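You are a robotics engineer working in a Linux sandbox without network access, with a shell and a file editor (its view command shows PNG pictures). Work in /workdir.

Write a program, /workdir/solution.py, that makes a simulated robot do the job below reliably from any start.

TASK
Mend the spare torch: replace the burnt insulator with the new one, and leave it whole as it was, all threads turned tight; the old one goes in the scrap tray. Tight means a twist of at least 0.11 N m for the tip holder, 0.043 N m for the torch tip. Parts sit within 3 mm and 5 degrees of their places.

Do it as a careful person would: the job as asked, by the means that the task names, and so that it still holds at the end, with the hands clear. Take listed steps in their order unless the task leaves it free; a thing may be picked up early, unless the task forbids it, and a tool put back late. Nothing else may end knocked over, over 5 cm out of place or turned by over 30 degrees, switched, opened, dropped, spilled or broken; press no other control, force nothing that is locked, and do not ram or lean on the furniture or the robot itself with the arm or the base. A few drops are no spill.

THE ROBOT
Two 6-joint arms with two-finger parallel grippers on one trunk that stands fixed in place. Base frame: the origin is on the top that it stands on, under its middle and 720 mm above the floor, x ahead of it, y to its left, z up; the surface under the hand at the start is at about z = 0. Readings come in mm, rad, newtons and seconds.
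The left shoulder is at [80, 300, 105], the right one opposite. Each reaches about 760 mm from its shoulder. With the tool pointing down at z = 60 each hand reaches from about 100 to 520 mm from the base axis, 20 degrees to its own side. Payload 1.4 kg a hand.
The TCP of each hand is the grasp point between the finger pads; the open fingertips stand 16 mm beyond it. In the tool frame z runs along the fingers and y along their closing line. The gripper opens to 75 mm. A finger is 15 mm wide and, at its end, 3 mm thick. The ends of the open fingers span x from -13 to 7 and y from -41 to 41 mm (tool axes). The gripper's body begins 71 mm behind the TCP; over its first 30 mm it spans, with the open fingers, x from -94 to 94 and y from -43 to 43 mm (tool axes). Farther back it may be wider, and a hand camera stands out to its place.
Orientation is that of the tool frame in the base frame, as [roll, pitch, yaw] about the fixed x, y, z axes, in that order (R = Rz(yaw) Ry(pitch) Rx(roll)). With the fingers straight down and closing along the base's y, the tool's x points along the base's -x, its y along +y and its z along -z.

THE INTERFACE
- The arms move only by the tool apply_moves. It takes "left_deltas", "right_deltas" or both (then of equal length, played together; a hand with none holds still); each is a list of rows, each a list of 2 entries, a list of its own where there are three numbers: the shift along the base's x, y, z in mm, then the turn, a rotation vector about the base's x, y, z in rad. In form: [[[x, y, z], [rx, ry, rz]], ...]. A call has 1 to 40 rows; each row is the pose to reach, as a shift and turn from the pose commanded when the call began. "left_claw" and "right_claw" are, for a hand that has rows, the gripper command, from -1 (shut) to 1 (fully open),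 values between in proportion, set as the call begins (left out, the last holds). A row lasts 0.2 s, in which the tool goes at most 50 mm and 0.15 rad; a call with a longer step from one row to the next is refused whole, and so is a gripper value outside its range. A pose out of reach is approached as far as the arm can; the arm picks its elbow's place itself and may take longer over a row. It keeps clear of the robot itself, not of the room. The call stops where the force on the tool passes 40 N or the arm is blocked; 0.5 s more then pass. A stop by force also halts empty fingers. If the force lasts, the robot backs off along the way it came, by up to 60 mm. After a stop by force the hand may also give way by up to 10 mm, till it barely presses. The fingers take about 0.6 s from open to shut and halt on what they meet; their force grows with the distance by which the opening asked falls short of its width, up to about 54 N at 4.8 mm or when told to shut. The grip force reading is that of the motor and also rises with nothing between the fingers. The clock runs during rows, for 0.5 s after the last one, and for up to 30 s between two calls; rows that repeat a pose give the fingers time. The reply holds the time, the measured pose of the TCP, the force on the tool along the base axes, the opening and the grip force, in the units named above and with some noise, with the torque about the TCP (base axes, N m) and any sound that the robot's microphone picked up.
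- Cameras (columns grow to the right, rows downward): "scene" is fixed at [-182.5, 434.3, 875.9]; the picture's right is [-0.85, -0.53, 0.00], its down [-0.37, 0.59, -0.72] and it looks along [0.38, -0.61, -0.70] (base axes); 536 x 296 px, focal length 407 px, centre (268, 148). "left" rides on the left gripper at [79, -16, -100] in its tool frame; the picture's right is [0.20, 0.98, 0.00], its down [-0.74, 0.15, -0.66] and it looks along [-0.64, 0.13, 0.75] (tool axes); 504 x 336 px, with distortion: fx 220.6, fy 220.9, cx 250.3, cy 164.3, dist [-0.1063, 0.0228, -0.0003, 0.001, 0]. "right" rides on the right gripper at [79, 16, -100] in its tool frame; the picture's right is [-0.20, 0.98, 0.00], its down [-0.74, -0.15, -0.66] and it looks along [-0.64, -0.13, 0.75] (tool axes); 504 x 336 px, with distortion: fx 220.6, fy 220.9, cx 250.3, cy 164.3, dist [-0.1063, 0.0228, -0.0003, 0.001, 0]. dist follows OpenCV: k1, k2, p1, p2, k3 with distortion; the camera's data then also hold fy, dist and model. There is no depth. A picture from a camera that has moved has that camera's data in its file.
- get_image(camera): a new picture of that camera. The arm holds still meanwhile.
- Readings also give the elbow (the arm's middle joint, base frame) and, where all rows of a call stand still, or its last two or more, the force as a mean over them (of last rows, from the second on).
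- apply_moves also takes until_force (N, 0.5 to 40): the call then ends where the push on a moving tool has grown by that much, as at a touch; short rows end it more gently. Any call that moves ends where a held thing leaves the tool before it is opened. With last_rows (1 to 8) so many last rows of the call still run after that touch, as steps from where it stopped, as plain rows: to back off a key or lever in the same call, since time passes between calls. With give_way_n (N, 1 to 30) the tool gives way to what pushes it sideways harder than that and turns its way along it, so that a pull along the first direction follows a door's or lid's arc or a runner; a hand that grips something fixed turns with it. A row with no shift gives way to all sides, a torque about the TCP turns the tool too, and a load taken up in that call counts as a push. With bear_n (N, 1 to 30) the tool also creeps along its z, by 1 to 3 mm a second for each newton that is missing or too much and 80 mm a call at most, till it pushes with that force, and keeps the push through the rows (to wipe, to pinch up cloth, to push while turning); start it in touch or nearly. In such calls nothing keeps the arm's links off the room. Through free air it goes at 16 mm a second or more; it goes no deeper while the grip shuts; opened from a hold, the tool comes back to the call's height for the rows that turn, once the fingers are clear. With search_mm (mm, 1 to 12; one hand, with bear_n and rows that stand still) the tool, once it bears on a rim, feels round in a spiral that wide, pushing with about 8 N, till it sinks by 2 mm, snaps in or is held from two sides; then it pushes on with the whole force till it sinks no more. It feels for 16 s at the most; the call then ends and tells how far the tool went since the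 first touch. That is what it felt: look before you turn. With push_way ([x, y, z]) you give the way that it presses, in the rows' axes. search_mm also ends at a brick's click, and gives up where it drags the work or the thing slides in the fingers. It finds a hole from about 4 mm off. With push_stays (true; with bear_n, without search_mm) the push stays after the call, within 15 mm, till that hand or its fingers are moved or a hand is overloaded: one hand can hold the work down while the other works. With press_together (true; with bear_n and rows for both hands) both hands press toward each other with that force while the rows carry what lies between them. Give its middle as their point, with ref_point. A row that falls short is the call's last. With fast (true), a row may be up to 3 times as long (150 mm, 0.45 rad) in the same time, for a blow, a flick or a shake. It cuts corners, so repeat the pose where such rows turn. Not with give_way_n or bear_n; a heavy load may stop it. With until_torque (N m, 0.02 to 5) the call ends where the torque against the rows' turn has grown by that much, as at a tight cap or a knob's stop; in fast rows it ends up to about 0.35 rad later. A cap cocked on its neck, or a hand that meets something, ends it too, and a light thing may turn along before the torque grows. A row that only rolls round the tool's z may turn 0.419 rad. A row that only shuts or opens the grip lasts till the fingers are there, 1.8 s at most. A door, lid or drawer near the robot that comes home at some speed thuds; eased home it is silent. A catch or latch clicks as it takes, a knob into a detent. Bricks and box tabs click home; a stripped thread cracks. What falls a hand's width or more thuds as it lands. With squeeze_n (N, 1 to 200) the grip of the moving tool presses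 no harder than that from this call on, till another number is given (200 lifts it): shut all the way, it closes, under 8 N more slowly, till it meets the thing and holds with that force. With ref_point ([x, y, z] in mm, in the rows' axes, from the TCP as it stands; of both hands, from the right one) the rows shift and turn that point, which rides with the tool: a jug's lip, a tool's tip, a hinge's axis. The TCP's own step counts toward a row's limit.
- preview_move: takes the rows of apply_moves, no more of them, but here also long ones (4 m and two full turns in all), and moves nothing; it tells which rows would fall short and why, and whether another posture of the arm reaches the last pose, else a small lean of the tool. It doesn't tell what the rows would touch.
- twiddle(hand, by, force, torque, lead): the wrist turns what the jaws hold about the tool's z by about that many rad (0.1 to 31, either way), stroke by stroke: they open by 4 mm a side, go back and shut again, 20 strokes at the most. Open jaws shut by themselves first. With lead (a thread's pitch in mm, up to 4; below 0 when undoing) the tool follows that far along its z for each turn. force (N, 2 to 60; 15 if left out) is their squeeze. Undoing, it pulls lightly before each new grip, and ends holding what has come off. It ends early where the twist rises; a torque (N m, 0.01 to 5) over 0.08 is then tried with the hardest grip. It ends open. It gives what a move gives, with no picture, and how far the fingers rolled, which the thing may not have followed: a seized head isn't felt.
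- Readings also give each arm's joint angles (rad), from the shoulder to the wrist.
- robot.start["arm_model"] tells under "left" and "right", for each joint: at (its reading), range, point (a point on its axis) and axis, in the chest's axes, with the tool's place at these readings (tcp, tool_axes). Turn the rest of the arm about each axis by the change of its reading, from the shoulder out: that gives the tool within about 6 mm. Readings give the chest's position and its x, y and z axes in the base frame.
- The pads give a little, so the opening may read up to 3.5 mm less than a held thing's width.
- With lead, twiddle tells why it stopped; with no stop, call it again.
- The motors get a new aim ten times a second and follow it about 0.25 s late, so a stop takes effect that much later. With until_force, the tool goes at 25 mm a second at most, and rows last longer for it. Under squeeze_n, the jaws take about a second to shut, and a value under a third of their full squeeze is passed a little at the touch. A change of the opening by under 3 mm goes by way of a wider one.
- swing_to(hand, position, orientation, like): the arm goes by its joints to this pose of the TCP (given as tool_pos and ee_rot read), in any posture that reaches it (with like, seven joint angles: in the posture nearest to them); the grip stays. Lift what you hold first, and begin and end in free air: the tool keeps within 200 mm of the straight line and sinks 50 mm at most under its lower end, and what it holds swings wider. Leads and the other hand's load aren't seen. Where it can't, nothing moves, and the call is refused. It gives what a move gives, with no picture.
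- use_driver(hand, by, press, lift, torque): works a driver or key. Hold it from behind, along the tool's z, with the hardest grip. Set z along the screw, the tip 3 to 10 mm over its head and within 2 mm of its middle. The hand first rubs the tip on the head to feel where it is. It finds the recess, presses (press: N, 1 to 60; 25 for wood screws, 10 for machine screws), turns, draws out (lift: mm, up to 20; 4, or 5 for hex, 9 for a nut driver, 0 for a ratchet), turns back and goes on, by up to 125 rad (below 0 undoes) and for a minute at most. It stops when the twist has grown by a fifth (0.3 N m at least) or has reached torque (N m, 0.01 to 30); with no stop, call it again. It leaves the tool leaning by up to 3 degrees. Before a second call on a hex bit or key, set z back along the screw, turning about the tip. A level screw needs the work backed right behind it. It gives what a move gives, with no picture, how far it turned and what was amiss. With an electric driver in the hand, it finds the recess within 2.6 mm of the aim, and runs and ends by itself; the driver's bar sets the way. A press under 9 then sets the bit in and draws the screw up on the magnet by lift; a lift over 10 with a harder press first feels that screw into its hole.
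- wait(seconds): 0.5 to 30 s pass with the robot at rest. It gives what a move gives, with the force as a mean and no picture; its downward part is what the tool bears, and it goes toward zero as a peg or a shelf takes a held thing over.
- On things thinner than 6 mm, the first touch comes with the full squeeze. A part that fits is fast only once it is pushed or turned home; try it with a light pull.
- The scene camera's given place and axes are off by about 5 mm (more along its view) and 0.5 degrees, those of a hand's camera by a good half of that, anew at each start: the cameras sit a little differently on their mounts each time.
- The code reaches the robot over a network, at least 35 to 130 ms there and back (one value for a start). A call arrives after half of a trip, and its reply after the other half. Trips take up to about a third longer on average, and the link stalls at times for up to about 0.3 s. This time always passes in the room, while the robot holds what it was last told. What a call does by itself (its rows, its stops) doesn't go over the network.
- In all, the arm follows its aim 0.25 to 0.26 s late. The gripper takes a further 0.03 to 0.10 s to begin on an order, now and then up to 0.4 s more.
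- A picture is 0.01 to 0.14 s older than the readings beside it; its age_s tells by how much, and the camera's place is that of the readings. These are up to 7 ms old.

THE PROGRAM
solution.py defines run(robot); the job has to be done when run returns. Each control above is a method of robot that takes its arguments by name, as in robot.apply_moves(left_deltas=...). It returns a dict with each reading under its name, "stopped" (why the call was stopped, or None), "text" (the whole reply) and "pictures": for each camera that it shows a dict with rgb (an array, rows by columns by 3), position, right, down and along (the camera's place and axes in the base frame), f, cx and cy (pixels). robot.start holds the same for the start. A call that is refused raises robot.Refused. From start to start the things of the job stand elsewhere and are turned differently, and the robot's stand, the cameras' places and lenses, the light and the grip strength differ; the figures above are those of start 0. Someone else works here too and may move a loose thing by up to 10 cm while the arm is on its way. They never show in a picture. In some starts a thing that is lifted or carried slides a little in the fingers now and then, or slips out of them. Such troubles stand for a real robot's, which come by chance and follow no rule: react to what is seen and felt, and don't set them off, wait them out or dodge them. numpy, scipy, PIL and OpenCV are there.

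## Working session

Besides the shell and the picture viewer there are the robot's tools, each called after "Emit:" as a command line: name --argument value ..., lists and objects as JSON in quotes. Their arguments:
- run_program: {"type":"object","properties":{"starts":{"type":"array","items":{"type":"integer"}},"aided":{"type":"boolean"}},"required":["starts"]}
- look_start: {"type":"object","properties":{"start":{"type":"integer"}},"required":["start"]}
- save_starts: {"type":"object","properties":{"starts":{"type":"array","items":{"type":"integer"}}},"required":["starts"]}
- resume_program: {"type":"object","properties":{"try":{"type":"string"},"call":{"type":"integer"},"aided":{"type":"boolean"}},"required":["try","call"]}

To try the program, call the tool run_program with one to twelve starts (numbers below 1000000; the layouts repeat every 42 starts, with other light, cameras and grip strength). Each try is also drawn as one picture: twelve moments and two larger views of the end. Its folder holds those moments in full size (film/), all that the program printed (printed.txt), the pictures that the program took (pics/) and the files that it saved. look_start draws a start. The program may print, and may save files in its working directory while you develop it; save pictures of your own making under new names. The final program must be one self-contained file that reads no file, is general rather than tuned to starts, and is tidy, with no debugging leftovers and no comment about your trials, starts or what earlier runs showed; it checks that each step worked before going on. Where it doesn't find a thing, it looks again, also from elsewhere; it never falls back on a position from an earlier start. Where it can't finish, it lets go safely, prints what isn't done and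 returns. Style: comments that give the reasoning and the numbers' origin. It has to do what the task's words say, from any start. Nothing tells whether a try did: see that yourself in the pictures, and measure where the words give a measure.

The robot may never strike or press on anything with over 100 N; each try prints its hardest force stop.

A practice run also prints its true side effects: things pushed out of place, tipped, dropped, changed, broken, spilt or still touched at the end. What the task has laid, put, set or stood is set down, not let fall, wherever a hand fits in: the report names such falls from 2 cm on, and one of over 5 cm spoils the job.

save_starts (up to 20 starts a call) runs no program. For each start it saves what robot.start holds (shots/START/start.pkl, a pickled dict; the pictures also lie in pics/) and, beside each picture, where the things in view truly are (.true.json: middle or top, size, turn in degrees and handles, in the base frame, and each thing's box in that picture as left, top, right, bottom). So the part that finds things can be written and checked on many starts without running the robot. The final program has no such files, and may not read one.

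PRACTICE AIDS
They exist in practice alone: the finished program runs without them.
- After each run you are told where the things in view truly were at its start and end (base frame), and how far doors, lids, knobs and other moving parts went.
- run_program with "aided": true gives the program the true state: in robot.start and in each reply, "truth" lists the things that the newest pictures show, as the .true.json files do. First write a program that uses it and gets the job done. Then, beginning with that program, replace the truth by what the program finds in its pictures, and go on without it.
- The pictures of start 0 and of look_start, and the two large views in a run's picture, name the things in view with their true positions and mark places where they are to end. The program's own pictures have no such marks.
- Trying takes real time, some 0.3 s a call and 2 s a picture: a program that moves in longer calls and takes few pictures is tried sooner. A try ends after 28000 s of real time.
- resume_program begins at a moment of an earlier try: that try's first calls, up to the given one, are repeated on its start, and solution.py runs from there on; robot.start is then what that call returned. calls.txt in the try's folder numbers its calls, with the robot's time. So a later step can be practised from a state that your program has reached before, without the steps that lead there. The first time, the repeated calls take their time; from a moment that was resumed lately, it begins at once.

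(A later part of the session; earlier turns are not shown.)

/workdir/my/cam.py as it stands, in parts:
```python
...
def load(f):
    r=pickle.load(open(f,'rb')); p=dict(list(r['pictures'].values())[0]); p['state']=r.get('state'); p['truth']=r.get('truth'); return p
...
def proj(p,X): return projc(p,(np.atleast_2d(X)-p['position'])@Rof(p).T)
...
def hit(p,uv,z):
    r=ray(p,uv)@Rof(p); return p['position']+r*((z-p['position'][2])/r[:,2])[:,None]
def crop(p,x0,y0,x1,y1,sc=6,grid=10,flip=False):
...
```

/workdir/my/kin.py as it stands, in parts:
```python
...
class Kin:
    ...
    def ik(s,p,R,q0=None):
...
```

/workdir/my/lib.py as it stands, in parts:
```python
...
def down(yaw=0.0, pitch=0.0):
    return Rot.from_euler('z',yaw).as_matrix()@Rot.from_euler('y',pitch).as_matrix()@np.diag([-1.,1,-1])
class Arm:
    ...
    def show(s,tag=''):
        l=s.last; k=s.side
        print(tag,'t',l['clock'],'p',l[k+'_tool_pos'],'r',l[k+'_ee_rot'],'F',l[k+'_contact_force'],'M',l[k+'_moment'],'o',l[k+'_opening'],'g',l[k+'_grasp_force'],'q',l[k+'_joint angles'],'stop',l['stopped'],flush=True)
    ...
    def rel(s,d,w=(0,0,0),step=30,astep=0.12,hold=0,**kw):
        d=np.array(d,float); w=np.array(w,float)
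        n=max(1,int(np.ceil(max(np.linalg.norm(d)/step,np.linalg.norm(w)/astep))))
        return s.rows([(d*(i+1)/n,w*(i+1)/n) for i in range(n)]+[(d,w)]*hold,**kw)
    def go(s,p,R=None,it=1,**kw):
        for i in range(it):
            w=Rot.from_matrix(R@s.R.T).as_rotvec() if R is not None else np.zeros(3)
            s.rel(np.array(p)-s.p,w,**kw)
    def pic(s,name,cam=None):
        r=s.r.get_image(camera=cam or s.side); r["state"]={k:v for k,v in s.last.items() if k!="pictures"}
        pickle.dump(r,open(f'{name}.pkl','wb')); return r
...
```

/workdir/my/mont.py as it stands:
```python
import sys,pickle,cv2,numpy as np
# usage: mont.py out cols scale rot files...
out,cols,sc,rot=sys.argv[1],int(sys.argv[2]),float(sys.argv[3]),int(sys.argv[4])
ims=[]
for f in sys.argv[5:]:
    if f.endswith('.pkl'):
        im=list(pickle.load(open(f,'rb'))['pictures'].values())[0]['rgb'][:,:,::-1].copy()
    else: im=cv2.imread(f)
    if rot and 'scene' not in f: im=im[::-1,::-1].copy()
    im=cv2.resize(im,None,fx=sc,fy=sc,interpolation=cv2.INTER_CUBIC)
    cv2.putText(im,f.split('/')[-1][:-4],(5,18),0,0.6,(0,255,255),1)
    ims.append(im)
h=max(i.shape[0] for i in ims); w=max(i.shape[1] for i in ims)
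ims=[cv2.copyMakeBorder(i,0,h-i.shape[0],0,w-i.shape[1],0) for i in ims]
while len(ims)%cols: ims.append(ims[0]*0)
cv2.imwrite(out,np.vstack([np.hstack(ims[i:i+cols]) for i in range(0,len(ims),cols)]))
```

View /workdir/my/m.png

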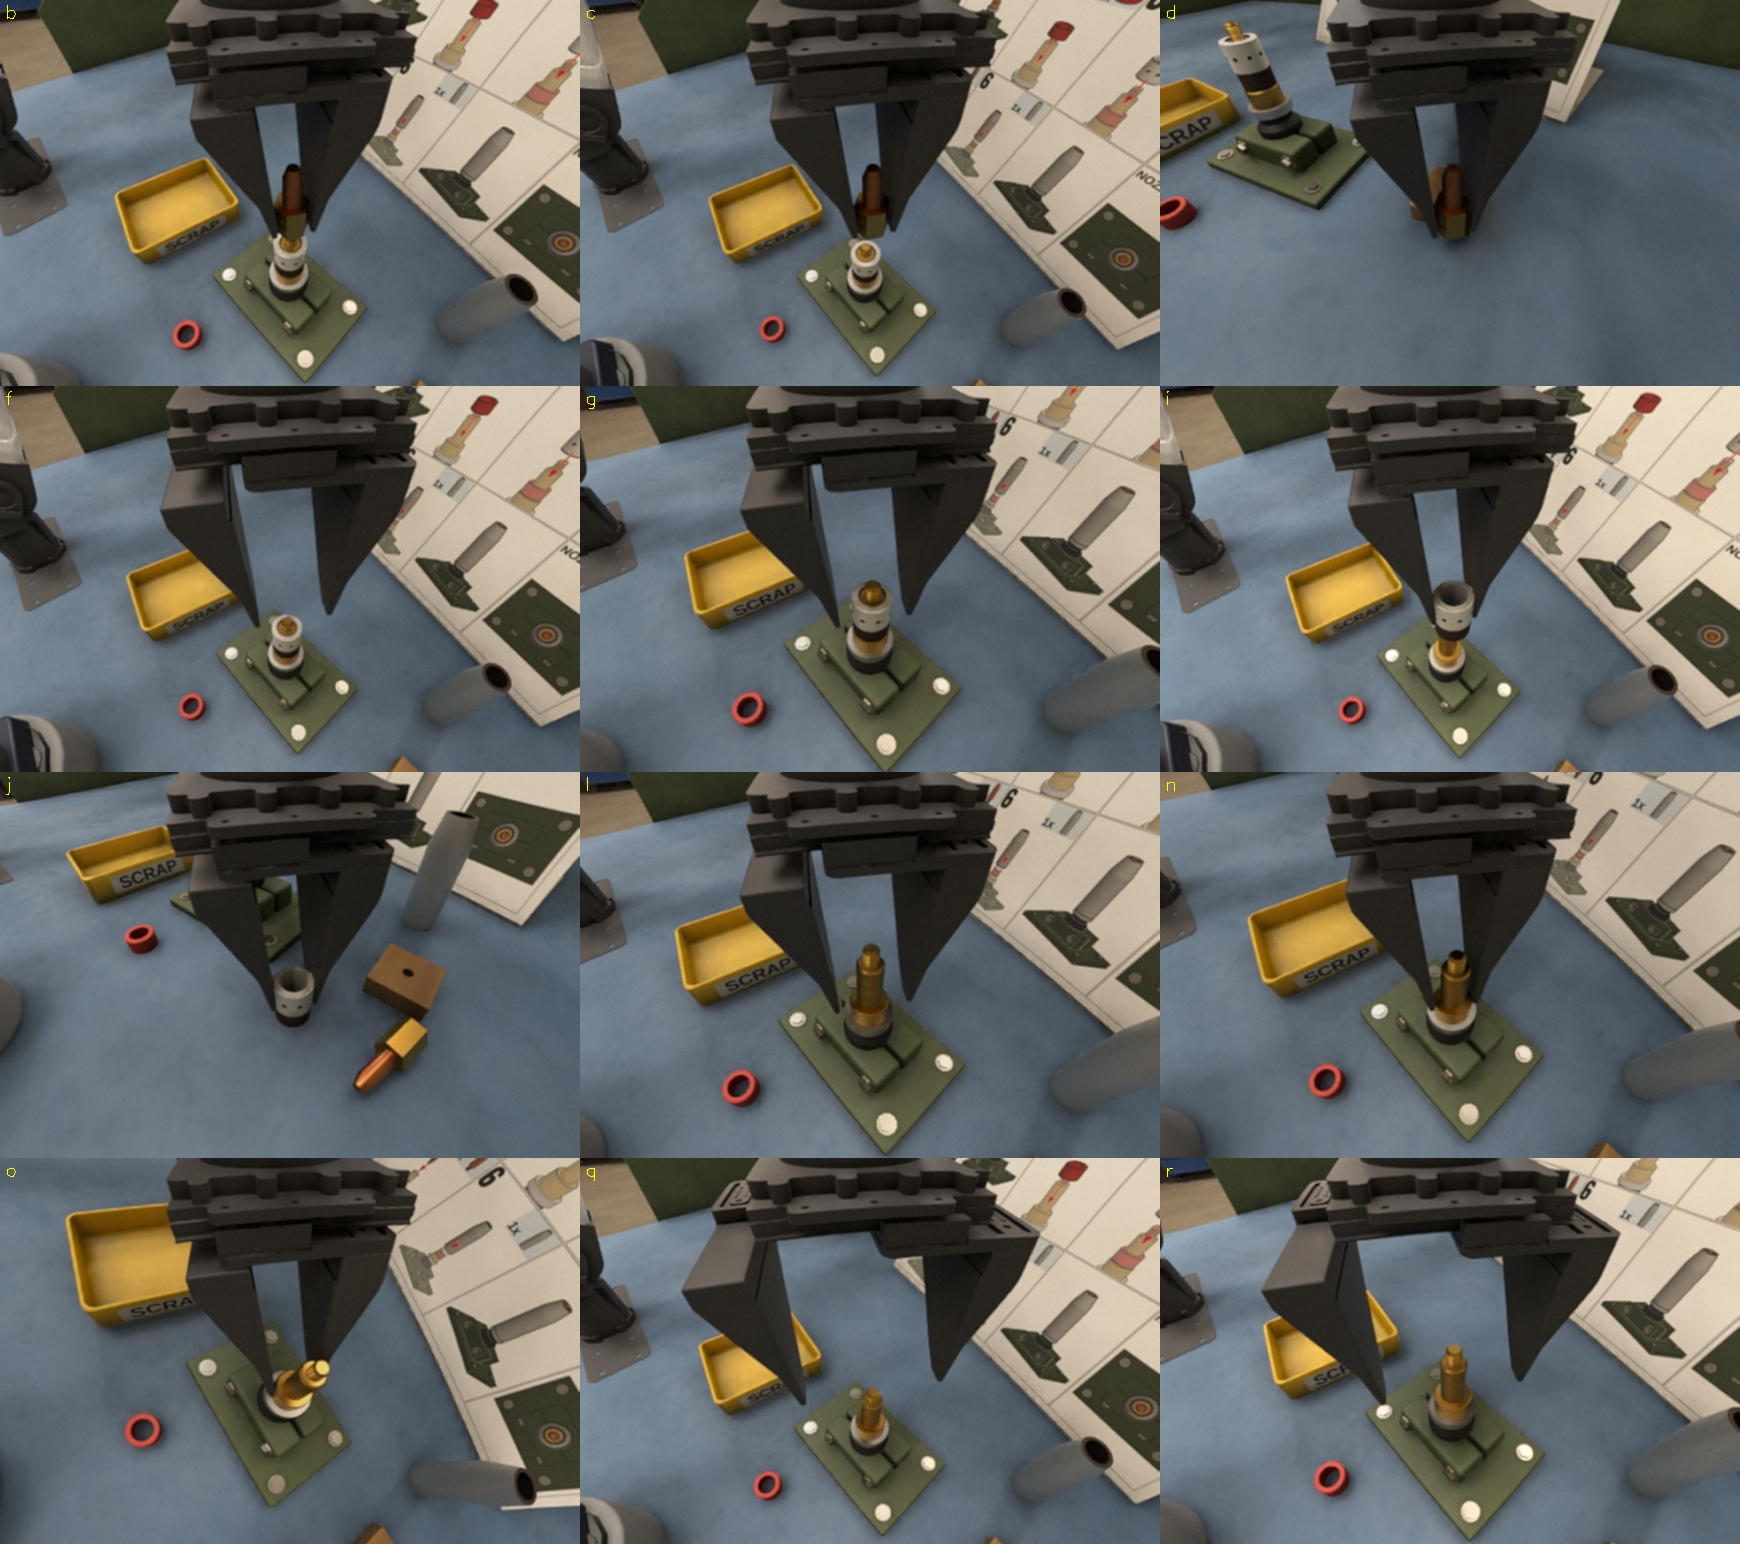

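```bash
cd /workdir; python3 - <<'E'
import sys; sys.path.insert(0,'/workdir/my')
from cam import *
def c(f,*a): return crop(load('runs/'+f+'.pkl'),*a,grid=0)[::-1,::-1]
a=np.hstack([c('009_start1/s',205,85,295,225,6),c('009_start1/d',385,180,475,320,6),c('007_start1/m',205,110,295,250,6)])
b=np.hstack([c('009_start1/j',205,90,295,180,6),c('009_start1/j',115,50,205,140,6),c('009_start1/s',320,20,410,110,6)])
cv2.imwrite('my/m.png',np.vstack([a,b]))
E
```

```text
(no output)
```

View /workdir/my/m.png

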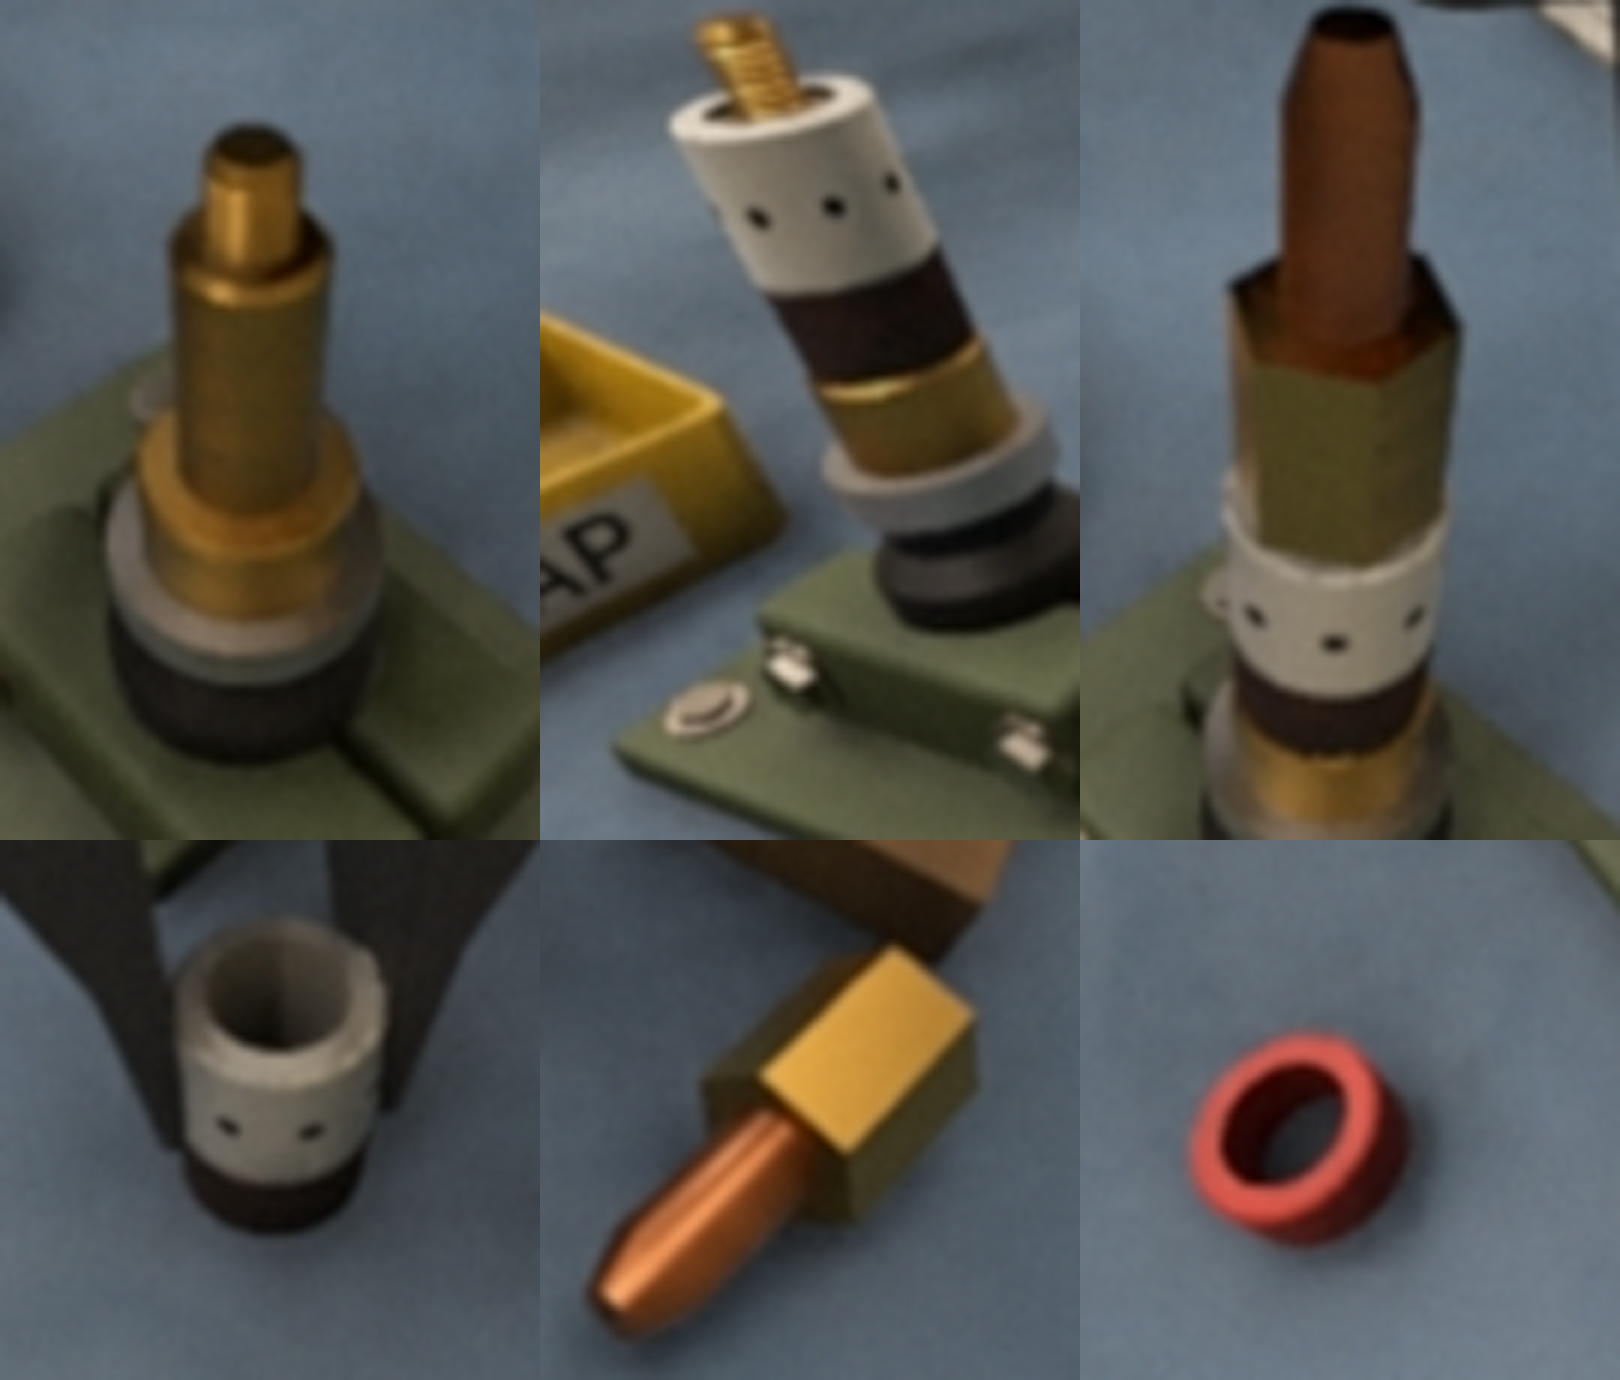

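```bash
cd /workdir; tail -1 runs/009_start1/calls.txt; cat my/lib.py > solution.py; cat >> solution.py <<'E'
def run(robot):
    a=Arm(robot,'right')
    a.last=robot.wait(seconds=0.5)
    az=np.radians(60)
    def rad(az,r): return np.array([215-r*np.cos(az),-55-r*np.sin(az),0])
    a.go([215,-55,125],down(az),it=1)
    k=0
    for yaw,r,z,pitch in [(60,0,125,0),(20,0,120,0),(-20,0,120,0),(100,0,120,0),(140,0,120,0),(60,-20,120,0),(60,-40,125,0),(60,30,120,-0.3),(60,-30,125,-0.5),(20,-30,125,-0.5),(100,-20,125,-0.4),(60,0,150,0)]:
        y=np.radians(yaw)
        a.go(rad(y,r)+[0,0,z],down(y,pitch),it=1); a.show()
        a.pic(f'v{k:02d}'); k+=1
    a.go([300,-80,150],down(0.7),it=1)
    for c in [1,0.5,0,-0.5,-1]:
        a.rel([0,0,0],claw=c,hold=3); a.show(); a.pic(f'g{c}')
    a.go([215,-55,135],down(az),it=1,claw=0)
    log=[]
    import sys
    def step(d,w,hold=0):
        a.rel(d,w,hold=hold); log.append((np.array(d,float),np.array(w,float),a.p,a.R,a.last['right_joint angles'],a.last['right_contact_force'],a.last['right_moment']))
    step([0,0,0],[0,0,0])
    u=np.array([np.cos(az),np.sin(az),0]); v=np.array([-np.sin(az),np.cos(az),0])
    for ax in [u,v,np.array([0,0,1.])]:
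        for sg,n in [(1,8),(-1,14),(1,10)]:
            for i in range(n): step(ax*sg*1.0,[0,0,0])
    rng=np.random.default_rng(0)
    for i in range(40):
        d=rng.normal(0,4,3); w=rng.normal(0,0.02,3)
        step(d,w); step([0,0,0],[0,0,0]); step(-d,-w)
    pickle.dump(log,open('log.pkl','wb'))
E
```

```text
160 461.5 s get_image
```

Emit:
resume_program --try "runs/009_start1" --call 160

```text
start 1: the program ran to its end; ended at 693 s after 255 calls; force stops 4, the hardest at 48 N; side effects: none; picture: runs/010_start1/film.png
truly, at the start (base frame, mm): new insulator middle [131.0, -25.0, 6.0], turned 23.0 degrees; torch nozzle middle [215.0, -55.0, 94.0], turned -90.0 degrees; scrap tray top [192.0, 93.0, 4.0], turned -9.0 degrees; leaflet middle [500.0, -84.0, 133.0], turned -105.0 degrees; scrap tray middle [192.0, 93.0, 14.0], turned -9.0 degrees
truly, at the end (base frame, mm): new insulator middle [131.0, -25.0, 6.0], turned 23.0 degrees; gas diffuser middle [153.0, -150.0, 21.0], turned -169.0 degrees; tip holder middle [169.0, -210.0, 9.0], turned 76.0 degrees; torch tip middle [150.0, -205.0, 9.0], turned 76.0 degrees; torch nozzle middle [296.0, -180.0, 44.0], turned -118.0 degrees; scrap tray top [192.0, 93.0, 4.0], turned -9.0 degrees; scrap tray middle [192.0, 93.0, 14.0], turned -9.0 degrees; leaflet middle [500.0, -84.0, 133.0], turned -105.0 degrees
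.876, 0.115, 0.0, 1.717, 1.316, 1.581, 1.225] stop None
 t 473.5 p [222.5, -55.5, 122.8] r [3.138, 0.017, -1.495] F [1.0, -0.6, -0.6] M [-0.02, -0.03, -0.04] o 75.0 g 0.0 q [1.061, 0.208, 0.0, 1.602, 1.319, 1.559, -0.585] stop None
 t 475.8 p [211.4, -54.5, 116.6] r [3.112, 0.002, -0.7] F [1.0, 2.2, 1.1] M [0.04, 0.09, -0.07] o 75.0 g 0.0 q [1.159, 0.126, 0.0, 1.726, 1.319, 1.562, -1.283] stop None
 t 479.0 p [222.0, -39.1, 123.1] r [-3.135, 0.003, -1.995] F [-1.8, -1.7, -1.5] M [0.02, -0.01, 0.03] o 75.0 g 0.2 q [1.035, 0.298, 0.0, 1.487, 1.351, 1.576, -0.112] stop None
 t 480.0 p [236.8, -20.5, 123.8] r [-3.136, 0.009, -2.108] F [-1.3, -1.7, -1.7] M [-0.02, 0.01, -0.01] o 75.0 g 0.1 q [1.012, 0.391, 0.0, 1.358, 1.384, 1.576, -0.021] stop None
 t 481.4 p [197.3, -86.3, 121.3] r [-3.142, 0.234, -2.135] F [-0.9, 0.7, 0.9] M [0.03, -0.03, -0.02] o 75.0 g 0.2 q [1.0, -0.117, 0.0, 1.936, 1.089, 1.569, -0.007] stop None
 t 482.8 p [232.0, -28.8, 126.0] r [3.138, 0.518, -2.106] F [-0.4, 1.1, 0.6] M [-0.05, 0.03, -0.04] o 75.0 g 0.2 q [1.0, -0.12, 0.0, 1.972, 0.771, 1.55, -0.031] stop None
 t 484.9 p [243.3, -40.4, 120.8] r [3.131, 0.525, -2.737] F [-0.5, -2.0, -1.2] M [0.01, 0.02, 0.01] o 75.0 g 0.1 q [1.035, -0.094, 0.0, 1.962, 0.829, 1.862, 0.562] stop None
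 t 488.1 p [213.2, -35.9, 126.5] r [-3.117, 0.405, -1.471] F [-3.7, -0.8, -0.9] M [0.02, -0.06, -0.04] o 75.0 g 0.1 q [1.005, -0.054, 0.0, 1.873, 0.983, 1.344, -0.621] stop None
 t 490.3 p [214.9, -50.9, 149.9] r [3.105, 0.033, -2.023] F [-0.7, -2.8, -1.1] M [0.01, 0.03, 0.04] o 75.0 g 0.1 q [1.007, 0.227, 0.0, 1.468, 1.417, 1.531, -0.112] stop None
 t 493.4 p [296.3, -83.4, 151.9] r [-3.14, -0.026, -2.468] F [-2.4, -1.7, -1.7] M [0.01, 0.01, 0.01] o 75.0 g 0.0 q [0.733, 0.398, 0.0, 1.244, 1.527, 1.571, 0.059] stop None
 t 495.3 p [296.5, -83.1, 152.0] r [-3.14, -0.024, -2.468] F [-1.5, -0.9, -1.3] M [0.01, -0.01, 0.01] o 56.1 g 0.1 q [0.733, 0.398, 0.0, 1.243, 1.525, 1.571, 0.059] stop None
 t 497.1 p [296.7, -83.1, 152.0] r [-3.14, -0.024, -2.468] F [-0.5, -0.9, -1.0] M [0.07, 0.01, 0.03] o 38.1 g 0.1 q [0.733, 0.398, 0.0, 1.243, 1.525, 1.571, 0.059] stop None
 t 498.9 p [296.8, -83.0, 152.0] r [-3.14, -0.024, -2.468] F [-1.6, -0.5, -1.1] M [-0.02, 0.05, 0.01] o 18.9 g 0.1 q [0.733, 0.398, 0.0, 1.243, 1.525, 1.571, 0.059] stop None
 t 500.8 p [296.7, -83.0, 152.0] r [-3.14, -0.024, -2.468] F [-1.2, -1.0, -0.3] M [0.02, -0.03, -0.02] o 0.0 g 44.7 q [0.733, 0.398, 0.0, 1.243, 1.525, 1.571, 0.059] stop None
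```

```bash
cd /workdir; cat > my/hyst.py <<'E'
import sys; sys.path.insert(0,'my')
from kin import *
import cv2
d=pickle.load(open('shots/1/start.pkl','rb')); k=Kin(d,'right')
log=pickle.load(open('runs/010_start1/log.pkl','rb'))
P=log[0][2].copy(); R=log[0][3].copy(); Q=[];C=[];QR=[]
for dd,w,p,Rm,q,F,M in log:
    P=P+dd; R=Rot.from_rotvec(w).as_matrix()@R
    Q.append(k.ik(p,Rm,q)[0][k.idx]); C.append(k.ik(P,R,q)[0][k.idx]); QR.append(np.array(q)[k.idx])
Q=np.array(Q);C=np.array(C);QR=np.array(QR)
print('ik - reading',(Q-QR).mean(0).round(4),(Q-QR).std(0).round(4))
W=1500;H=200
im=np.full((H*6,W,3),255,np.uint8)
for j in range(6):
    lo=min(C[:,j].min(),Q[:,j].min()); hi=max(C[:,j].max(),Q[:,j].max())
    for arr,col in [(C,(255,0,0)),(Q,(0,0,255))]:
        pts=np.c_[np.arange(len(Q))*W/len(Q),H*j+H-5-(arr[:,j]-lo)/(hi-lo)*(H-10)].astype(np.int32); cv2.polylines(im,[pts],False,col)
    cv2.putText(im,f'j{j} range {hi-lo:.3f}',(5,H*j+15),0,0.5,(0,0,0))
    s=(C-Q)[1:,j]; dq=np.diff(Q[:,j])
    up=dq>0.0015; dn=dq<-0.0015
    print(j,'up',s[up].mean().round(4),s[up].std().round(4),up.sum(),'dn',s[dn].mean().round(4),s[dn].std().round(4),dn.sum())
    for sel in (up,dn): print('    ',[(round(a*1e3,1),round(b*1e3,1)) for a,b in sorted(zip(dq[sel].tolist(),s[sel].tolist()))][::max(1,sel.sum()//12)])
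cv2.imwrite('my/m.png',im)
E
python3 my/hyst.py
```

```text
ik - reading [-0.     -0.0005  0.0004 -0.0001 -0.0003 -0.0001] [0.0007 0.0009 0.0011 0.0009 0.0008 0.0009]
0 up 0.0039 0.0029 39 dn -0.0074 0.0033 35
     [(1.6, 3.9), (1.7, 1.3), (2.0, 5.9), (2.3, -0.8), (2.6, 6.7), (3.2, 4.8), (3.6, -0.6), (4.3, 5.6), (4.9, 3.1), (5.8, 7.0), (7.0, 0.5), (20.0, 5.9), (24.9, 6.5)]
     [(-24.0, -9.7), (-19.4, -12.4), (-13.9, -7.2), (-12.0, -12.0), (-11.6, -9.2), (-11.1, -7.1), (-9.5, -11.9), (-5.7, -8.7), (-5.2, -8.7), (-4.5, -4.9), (-3.9, -3.6), (-3.0, -7.9), (-2.5, -0.5), (-2.4, -8.4), (-2.2, -7.5), (-1.9, -8.2), (-1.7, -6.8), (-1.6, 1.5)]
1 up 0.0399 0.01 32 dn 0.0089 0.0116 42
     [(1.7, 26.8), (1.7, 36.6), (1.8, 43.2), (1.9, 17.2), (2.2, 26.7), (2.5, 39.0), (2.8, 44.7), (3.0, 42.6), (3.7, 38.6), (4.8, 47.5), (6.4, 45.3), (8.2, 46.1), (8.6, 51.7), (15.1, 49.5), (17.8, 43.1), (42.9, 45.3)]
     [(-43.1, 2.3), (-26.8, 2.0), (-15.6, 0.4), (-7.5, 6.5), (-6.4, 6.8), (-3.9, 9.0), (-3.3, 5.9), (-2.8, 7.2), (-2.2, 14.2), (-2.0, -1.0), (-1.9, -0.1), (-1.8, 2.8), (-1.8, 8.3), (-1.7, 5.7)]
2 up 0.0012 0.01 50 dn -0.0271 0.0063 62
     [(1.5, 3.2), (1.6, 9.1), (1.8, -5.3), (2.6, 8.1), (3.0, 9.4), (4.0, 5.7), (5.1, 6.0), (7.8, 5.2), (12.0, 1.2), (15.6, 7.7), (22.3, 5.1), (38.6, 11.7), (54.6, 8.6)]
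     [(-65.3, -41.1), (-37.4, -29.7), (-20.2, -34.4), (-8.4, -32.7), (-6.9, -33.4), (-5.8, -31.1), (-5.0, -28.3), (-3.8, -29.3), (-3.1, -28.7), (-2.7, -30.4), (-2.3, -32.0), (-2.1, -24.3), (-1.7, -31.4)]
3 up 0.0127 0.0068 61 dn -0.0074 0.0073 56
     [(1.6, 12.4), (2.0, 14.4), (2.3, 14.7), (3.8, 8.9), (4.4, 9.8), (5.2, 11.2), (6.5, 11.4), (7.3, 16.5), (10.0, 8.1), (12.6, 17.9), (16.0, 17.7), (22.3, 31.4), (38.1, 23.7)]
     [(-53.8, -22.0), (-24.8, -6.0), (-16.2, -10.1), (-14.3, -7.8), (-10.8, -10.9), (-9.3, -9.8), (-7.7, -4.8), (-6.4, -14.4), (-5.1, -4.9), (-4.2, -9.2), (-3.7, -12.4), (-3.0, -10.2), (-2.3, 4.4), (-2.1, 3.9)]
4 up 0.0004 0.0063 43 dn -0.0192 0.0056 40
     [(1.6, -4.6), (1.9, -10.0), (2.0, -18.2), (2.0, -2.7), (2.6, -8.2), (2.9, -1.4), (3.1, 5.3), (3.8, 4.3), (4.1, 0.1), (5.0, 2.3), (6.8, 0.7), (7.0, -1.2), (8.3, 5.2), (12.4, 5.8), (48.9, 13.5)]
     [(-31.6, -32.1), (-11.1, -28.0), (-7.0, -20.5), (-6.4, -24.0), (-4.5, -19.6), (-4.0, -18.6), (-3.7, -18.1), (-3.1, -18.4), (-2.9, -23.1), (-2.0, -18.5), (-2.0, -6.2), (-1.9, -18.3), (-1.8, -14.1), (-1.6, -10.1)]
5 up 0.0218 0.0063 43 dn -0.0013 0.0056 53
     [(1.5, 18.9), (1.9, 15.5), (2.2, -0.9), (2.3, 21.6), (2.5, 17.0), (4.0, 20.5), (4.6, 18.9), (5.3, 23.2), (7.0, 19.5), (7.6, 19.1), (9.1, 23.3), (14.9, 30.9), (22.0, 27.3), (24.8, 28.7), (47.4, 31.2)]
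     [(-28.8, -13.7), (-21.9, -5.1), (-12.9, -8.8), (-8.8, -4.3), (-7.7, -4.4), (-5.3, 0.2), (-4.5, 1.3), (-4.2, -4.1), (-3.4, 1.4), (-2.6, -2.9), (-2.4, 0.7), (-2.1, -0.3), (-1.8, 15.3), (-1.6, 6.1)]
```

View /workdir/my/m.png

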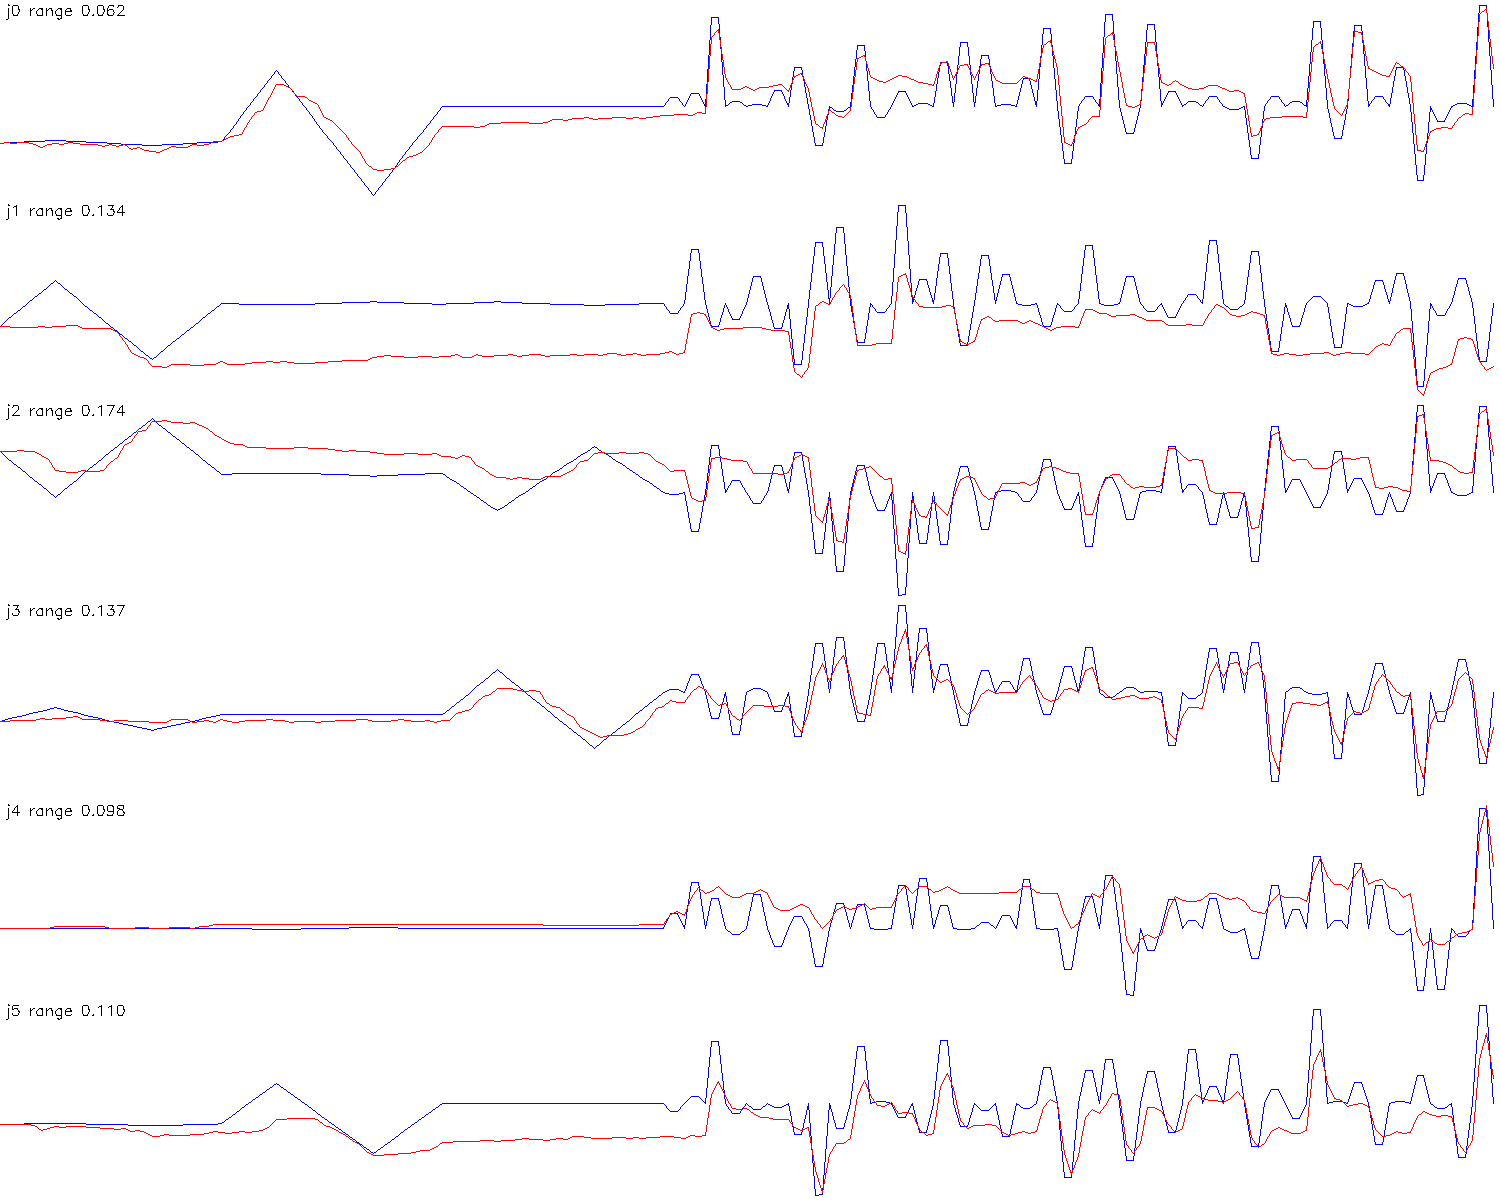

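```bash
cd /workdir; python3 - <<'E'
import pickle,cv2,numpy as np,os
ims=[]
for s in sorted(int(x) for x in os.listdir('shots')):
    d=pickle.load(open(f'shots/{s}/start.pkl','rb'))
    im=d['pictures']['left']['rgb'][:,:,::-1].copy()
    med=np.median(im[20:100,180:330].reshape(-1,3),0)
    im=cv2.resize(im,None,fx=0.5,fy=0.5,interpolation=cv2.INTER_AREA)
    cv2.putText(im,f'{s} {med[::-1].astype(int)}',(5,14),0,0.45,(255,255,255),1)
    ims.append(im)
cv2.imwrite('my/m.png',np.vstack([np.hstack(ims[i:i+7]) for i in range(0,42,7)]))
E
cat >> my/hyst.py <<'E'
T=[]
for (dd,w,p,Rm,q,F,M) in log:
    P,Rr,pts,axs=k.fk(np.array(q),True)
    T.append(np.cross(axs,P-pts)@np.array(F)/1000+axs@np.array(M))
T=np.array(T)
for j in range(6):
    A=np.c_[(C-Q)[:,j],np.ones(len(T))]; c=np.linalg.lstsq(A,T[:,j],rcond=None)[0]; print(j,'kp,off',c.round(2),'resid',(A@c-T[:,j]).std().round(3),'in rad',((A@c-T[:,j]).std()/c[0]).round(4))
E
python3 my/hyst.py | tail -6 & sleep 0; wait; python3 - <<'E'
import pickle,cv2,numpy as np,os
ims=[]
for s in sorted(int(x) for x in os.listdir('shots')):
    d=pickle.load(open(f'shots/{s}/start.pkl','rb'))
    im=d['pictures']['left']['rgb'][:,:,::-1].copy()
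    med=np.median(im[20:100,180:330].reshape(-1,3),0)
    im=cv2.resize(im,None,fx=0.5,fy=0.5,interpolation=cv2.INTER_AREA)
    cv2.putText(im,f'{s} {med[::-1].astype(int)}',(5,14),0,0.45,(255,255,255),1)
    ims.append(im)
cv2.imwrite('my/m2.png',np.vstack([np.hstack(ims[i:i+7]) for i in range(0,42,7)]))
E
```

```text
0 kp,off [-12.87  -0.02] resid 0.145 in rad -0.0112
1 kp,off [ 7.21 -0.1 ] resid 0.216 in rad 0.03
2 kp,off [-37.17  -0.39] resid 0.264 in rad -0.0071
3 kp,off [ 2.436e+01 -1.000e-02] resid 0.321 in rad 0.0132
4 kp,off [0.79 0.01] resid 0.095 in rad 0.1214
5 kp,off [-2.56  0.02] resid 0.033 in rad -0.0129
```

View /workdir/my/m2.png

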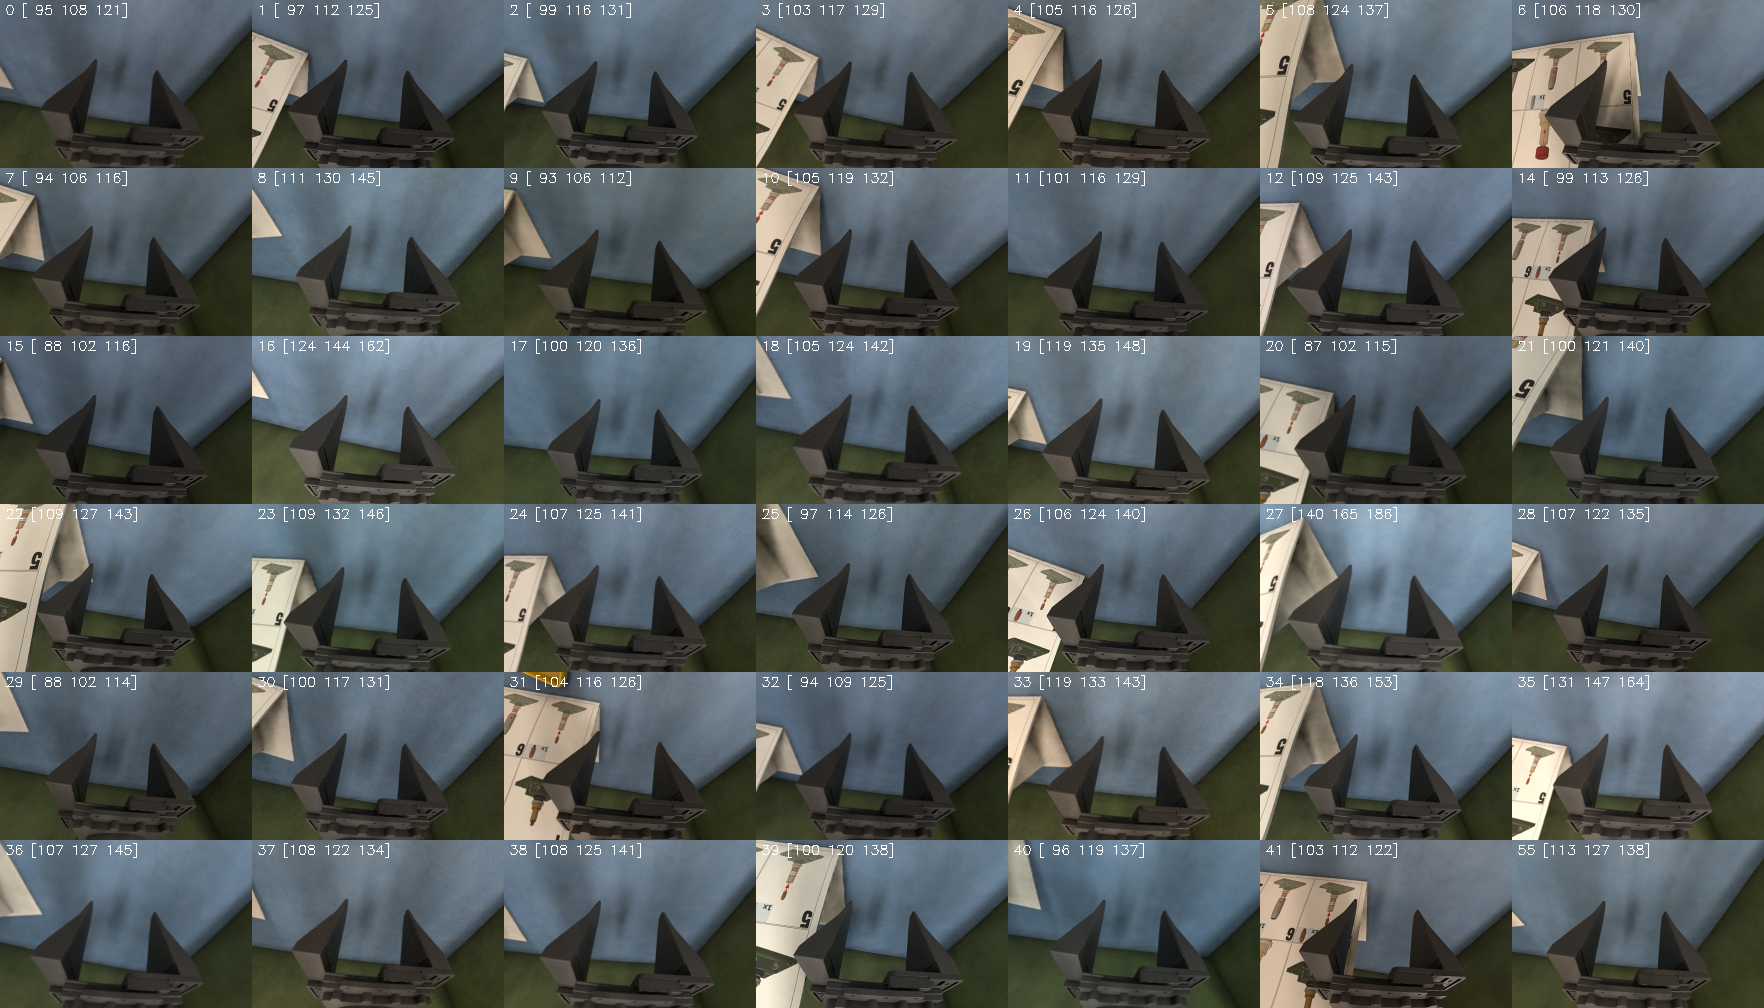

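```bash
cd /workdir; python3 my/mont.py my/m.png 4 0.9 1 runs/010_start1/v*.pkl; python3 - <<'E'
import sys; sys.path.insert(0,'/workdir/my')
from cam import *
for n in ['v00','v01','v02','v03','v11']:
    p=load(f'runs/010_start1/{n}.pkl'); im=p['rgb'].astype(float)
    g=((im[...,1]-im[...,2]>6)&(im[...,1]>im[...,0]-2)).astype(np.uint8)
    n_,lab,st,cen=cv2.connectedComponentsWithStats(g)
    c=proj(p,[215,-55,5])[0]
    i=min([i for i in range(1,n_) if st[i,4]>500],key=lambda i:np.linalg.norm(cen[i]-c))
    ys,xs=np.nonzero(lab==i); P=hit(p,np.c_[xs,ys],4)
    print(cv2.minAreaRect(P[:,:2].astype(np.float32)))
p=load('runs/010_start1/v01.pkl'); q=load('runs/010_start1/v09.pkl')
cv2.imwrite('my/m2.png',np.hstack([crop(p,170,20,330,180,5),crop(load('runs/010_start1/g0.pkl'),170,100,330,260,5)]))
E
```

```text
((212.92701721191406, -49.9249267578125), (80.18013000488281, 121.72473907470703), 1.5392299890518188)
((215.51885986328125, -51.26875686645508), (81.41138458251953, 120.76702117919922), 0.7974011898040771)
((214.29241943359375, -52.57073211669922), (80.99646759033203, 120.27645111083984), 1.0257883071899414)
((212.24444580078125, -47.48249053955078), (80.25585174560547, 121.74829864501953), 1.9618855714797974)
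((214.41030883789062, -49.49021911621094), (80.48433685302734, 121.64237213134766), 1.178655982017517)
```

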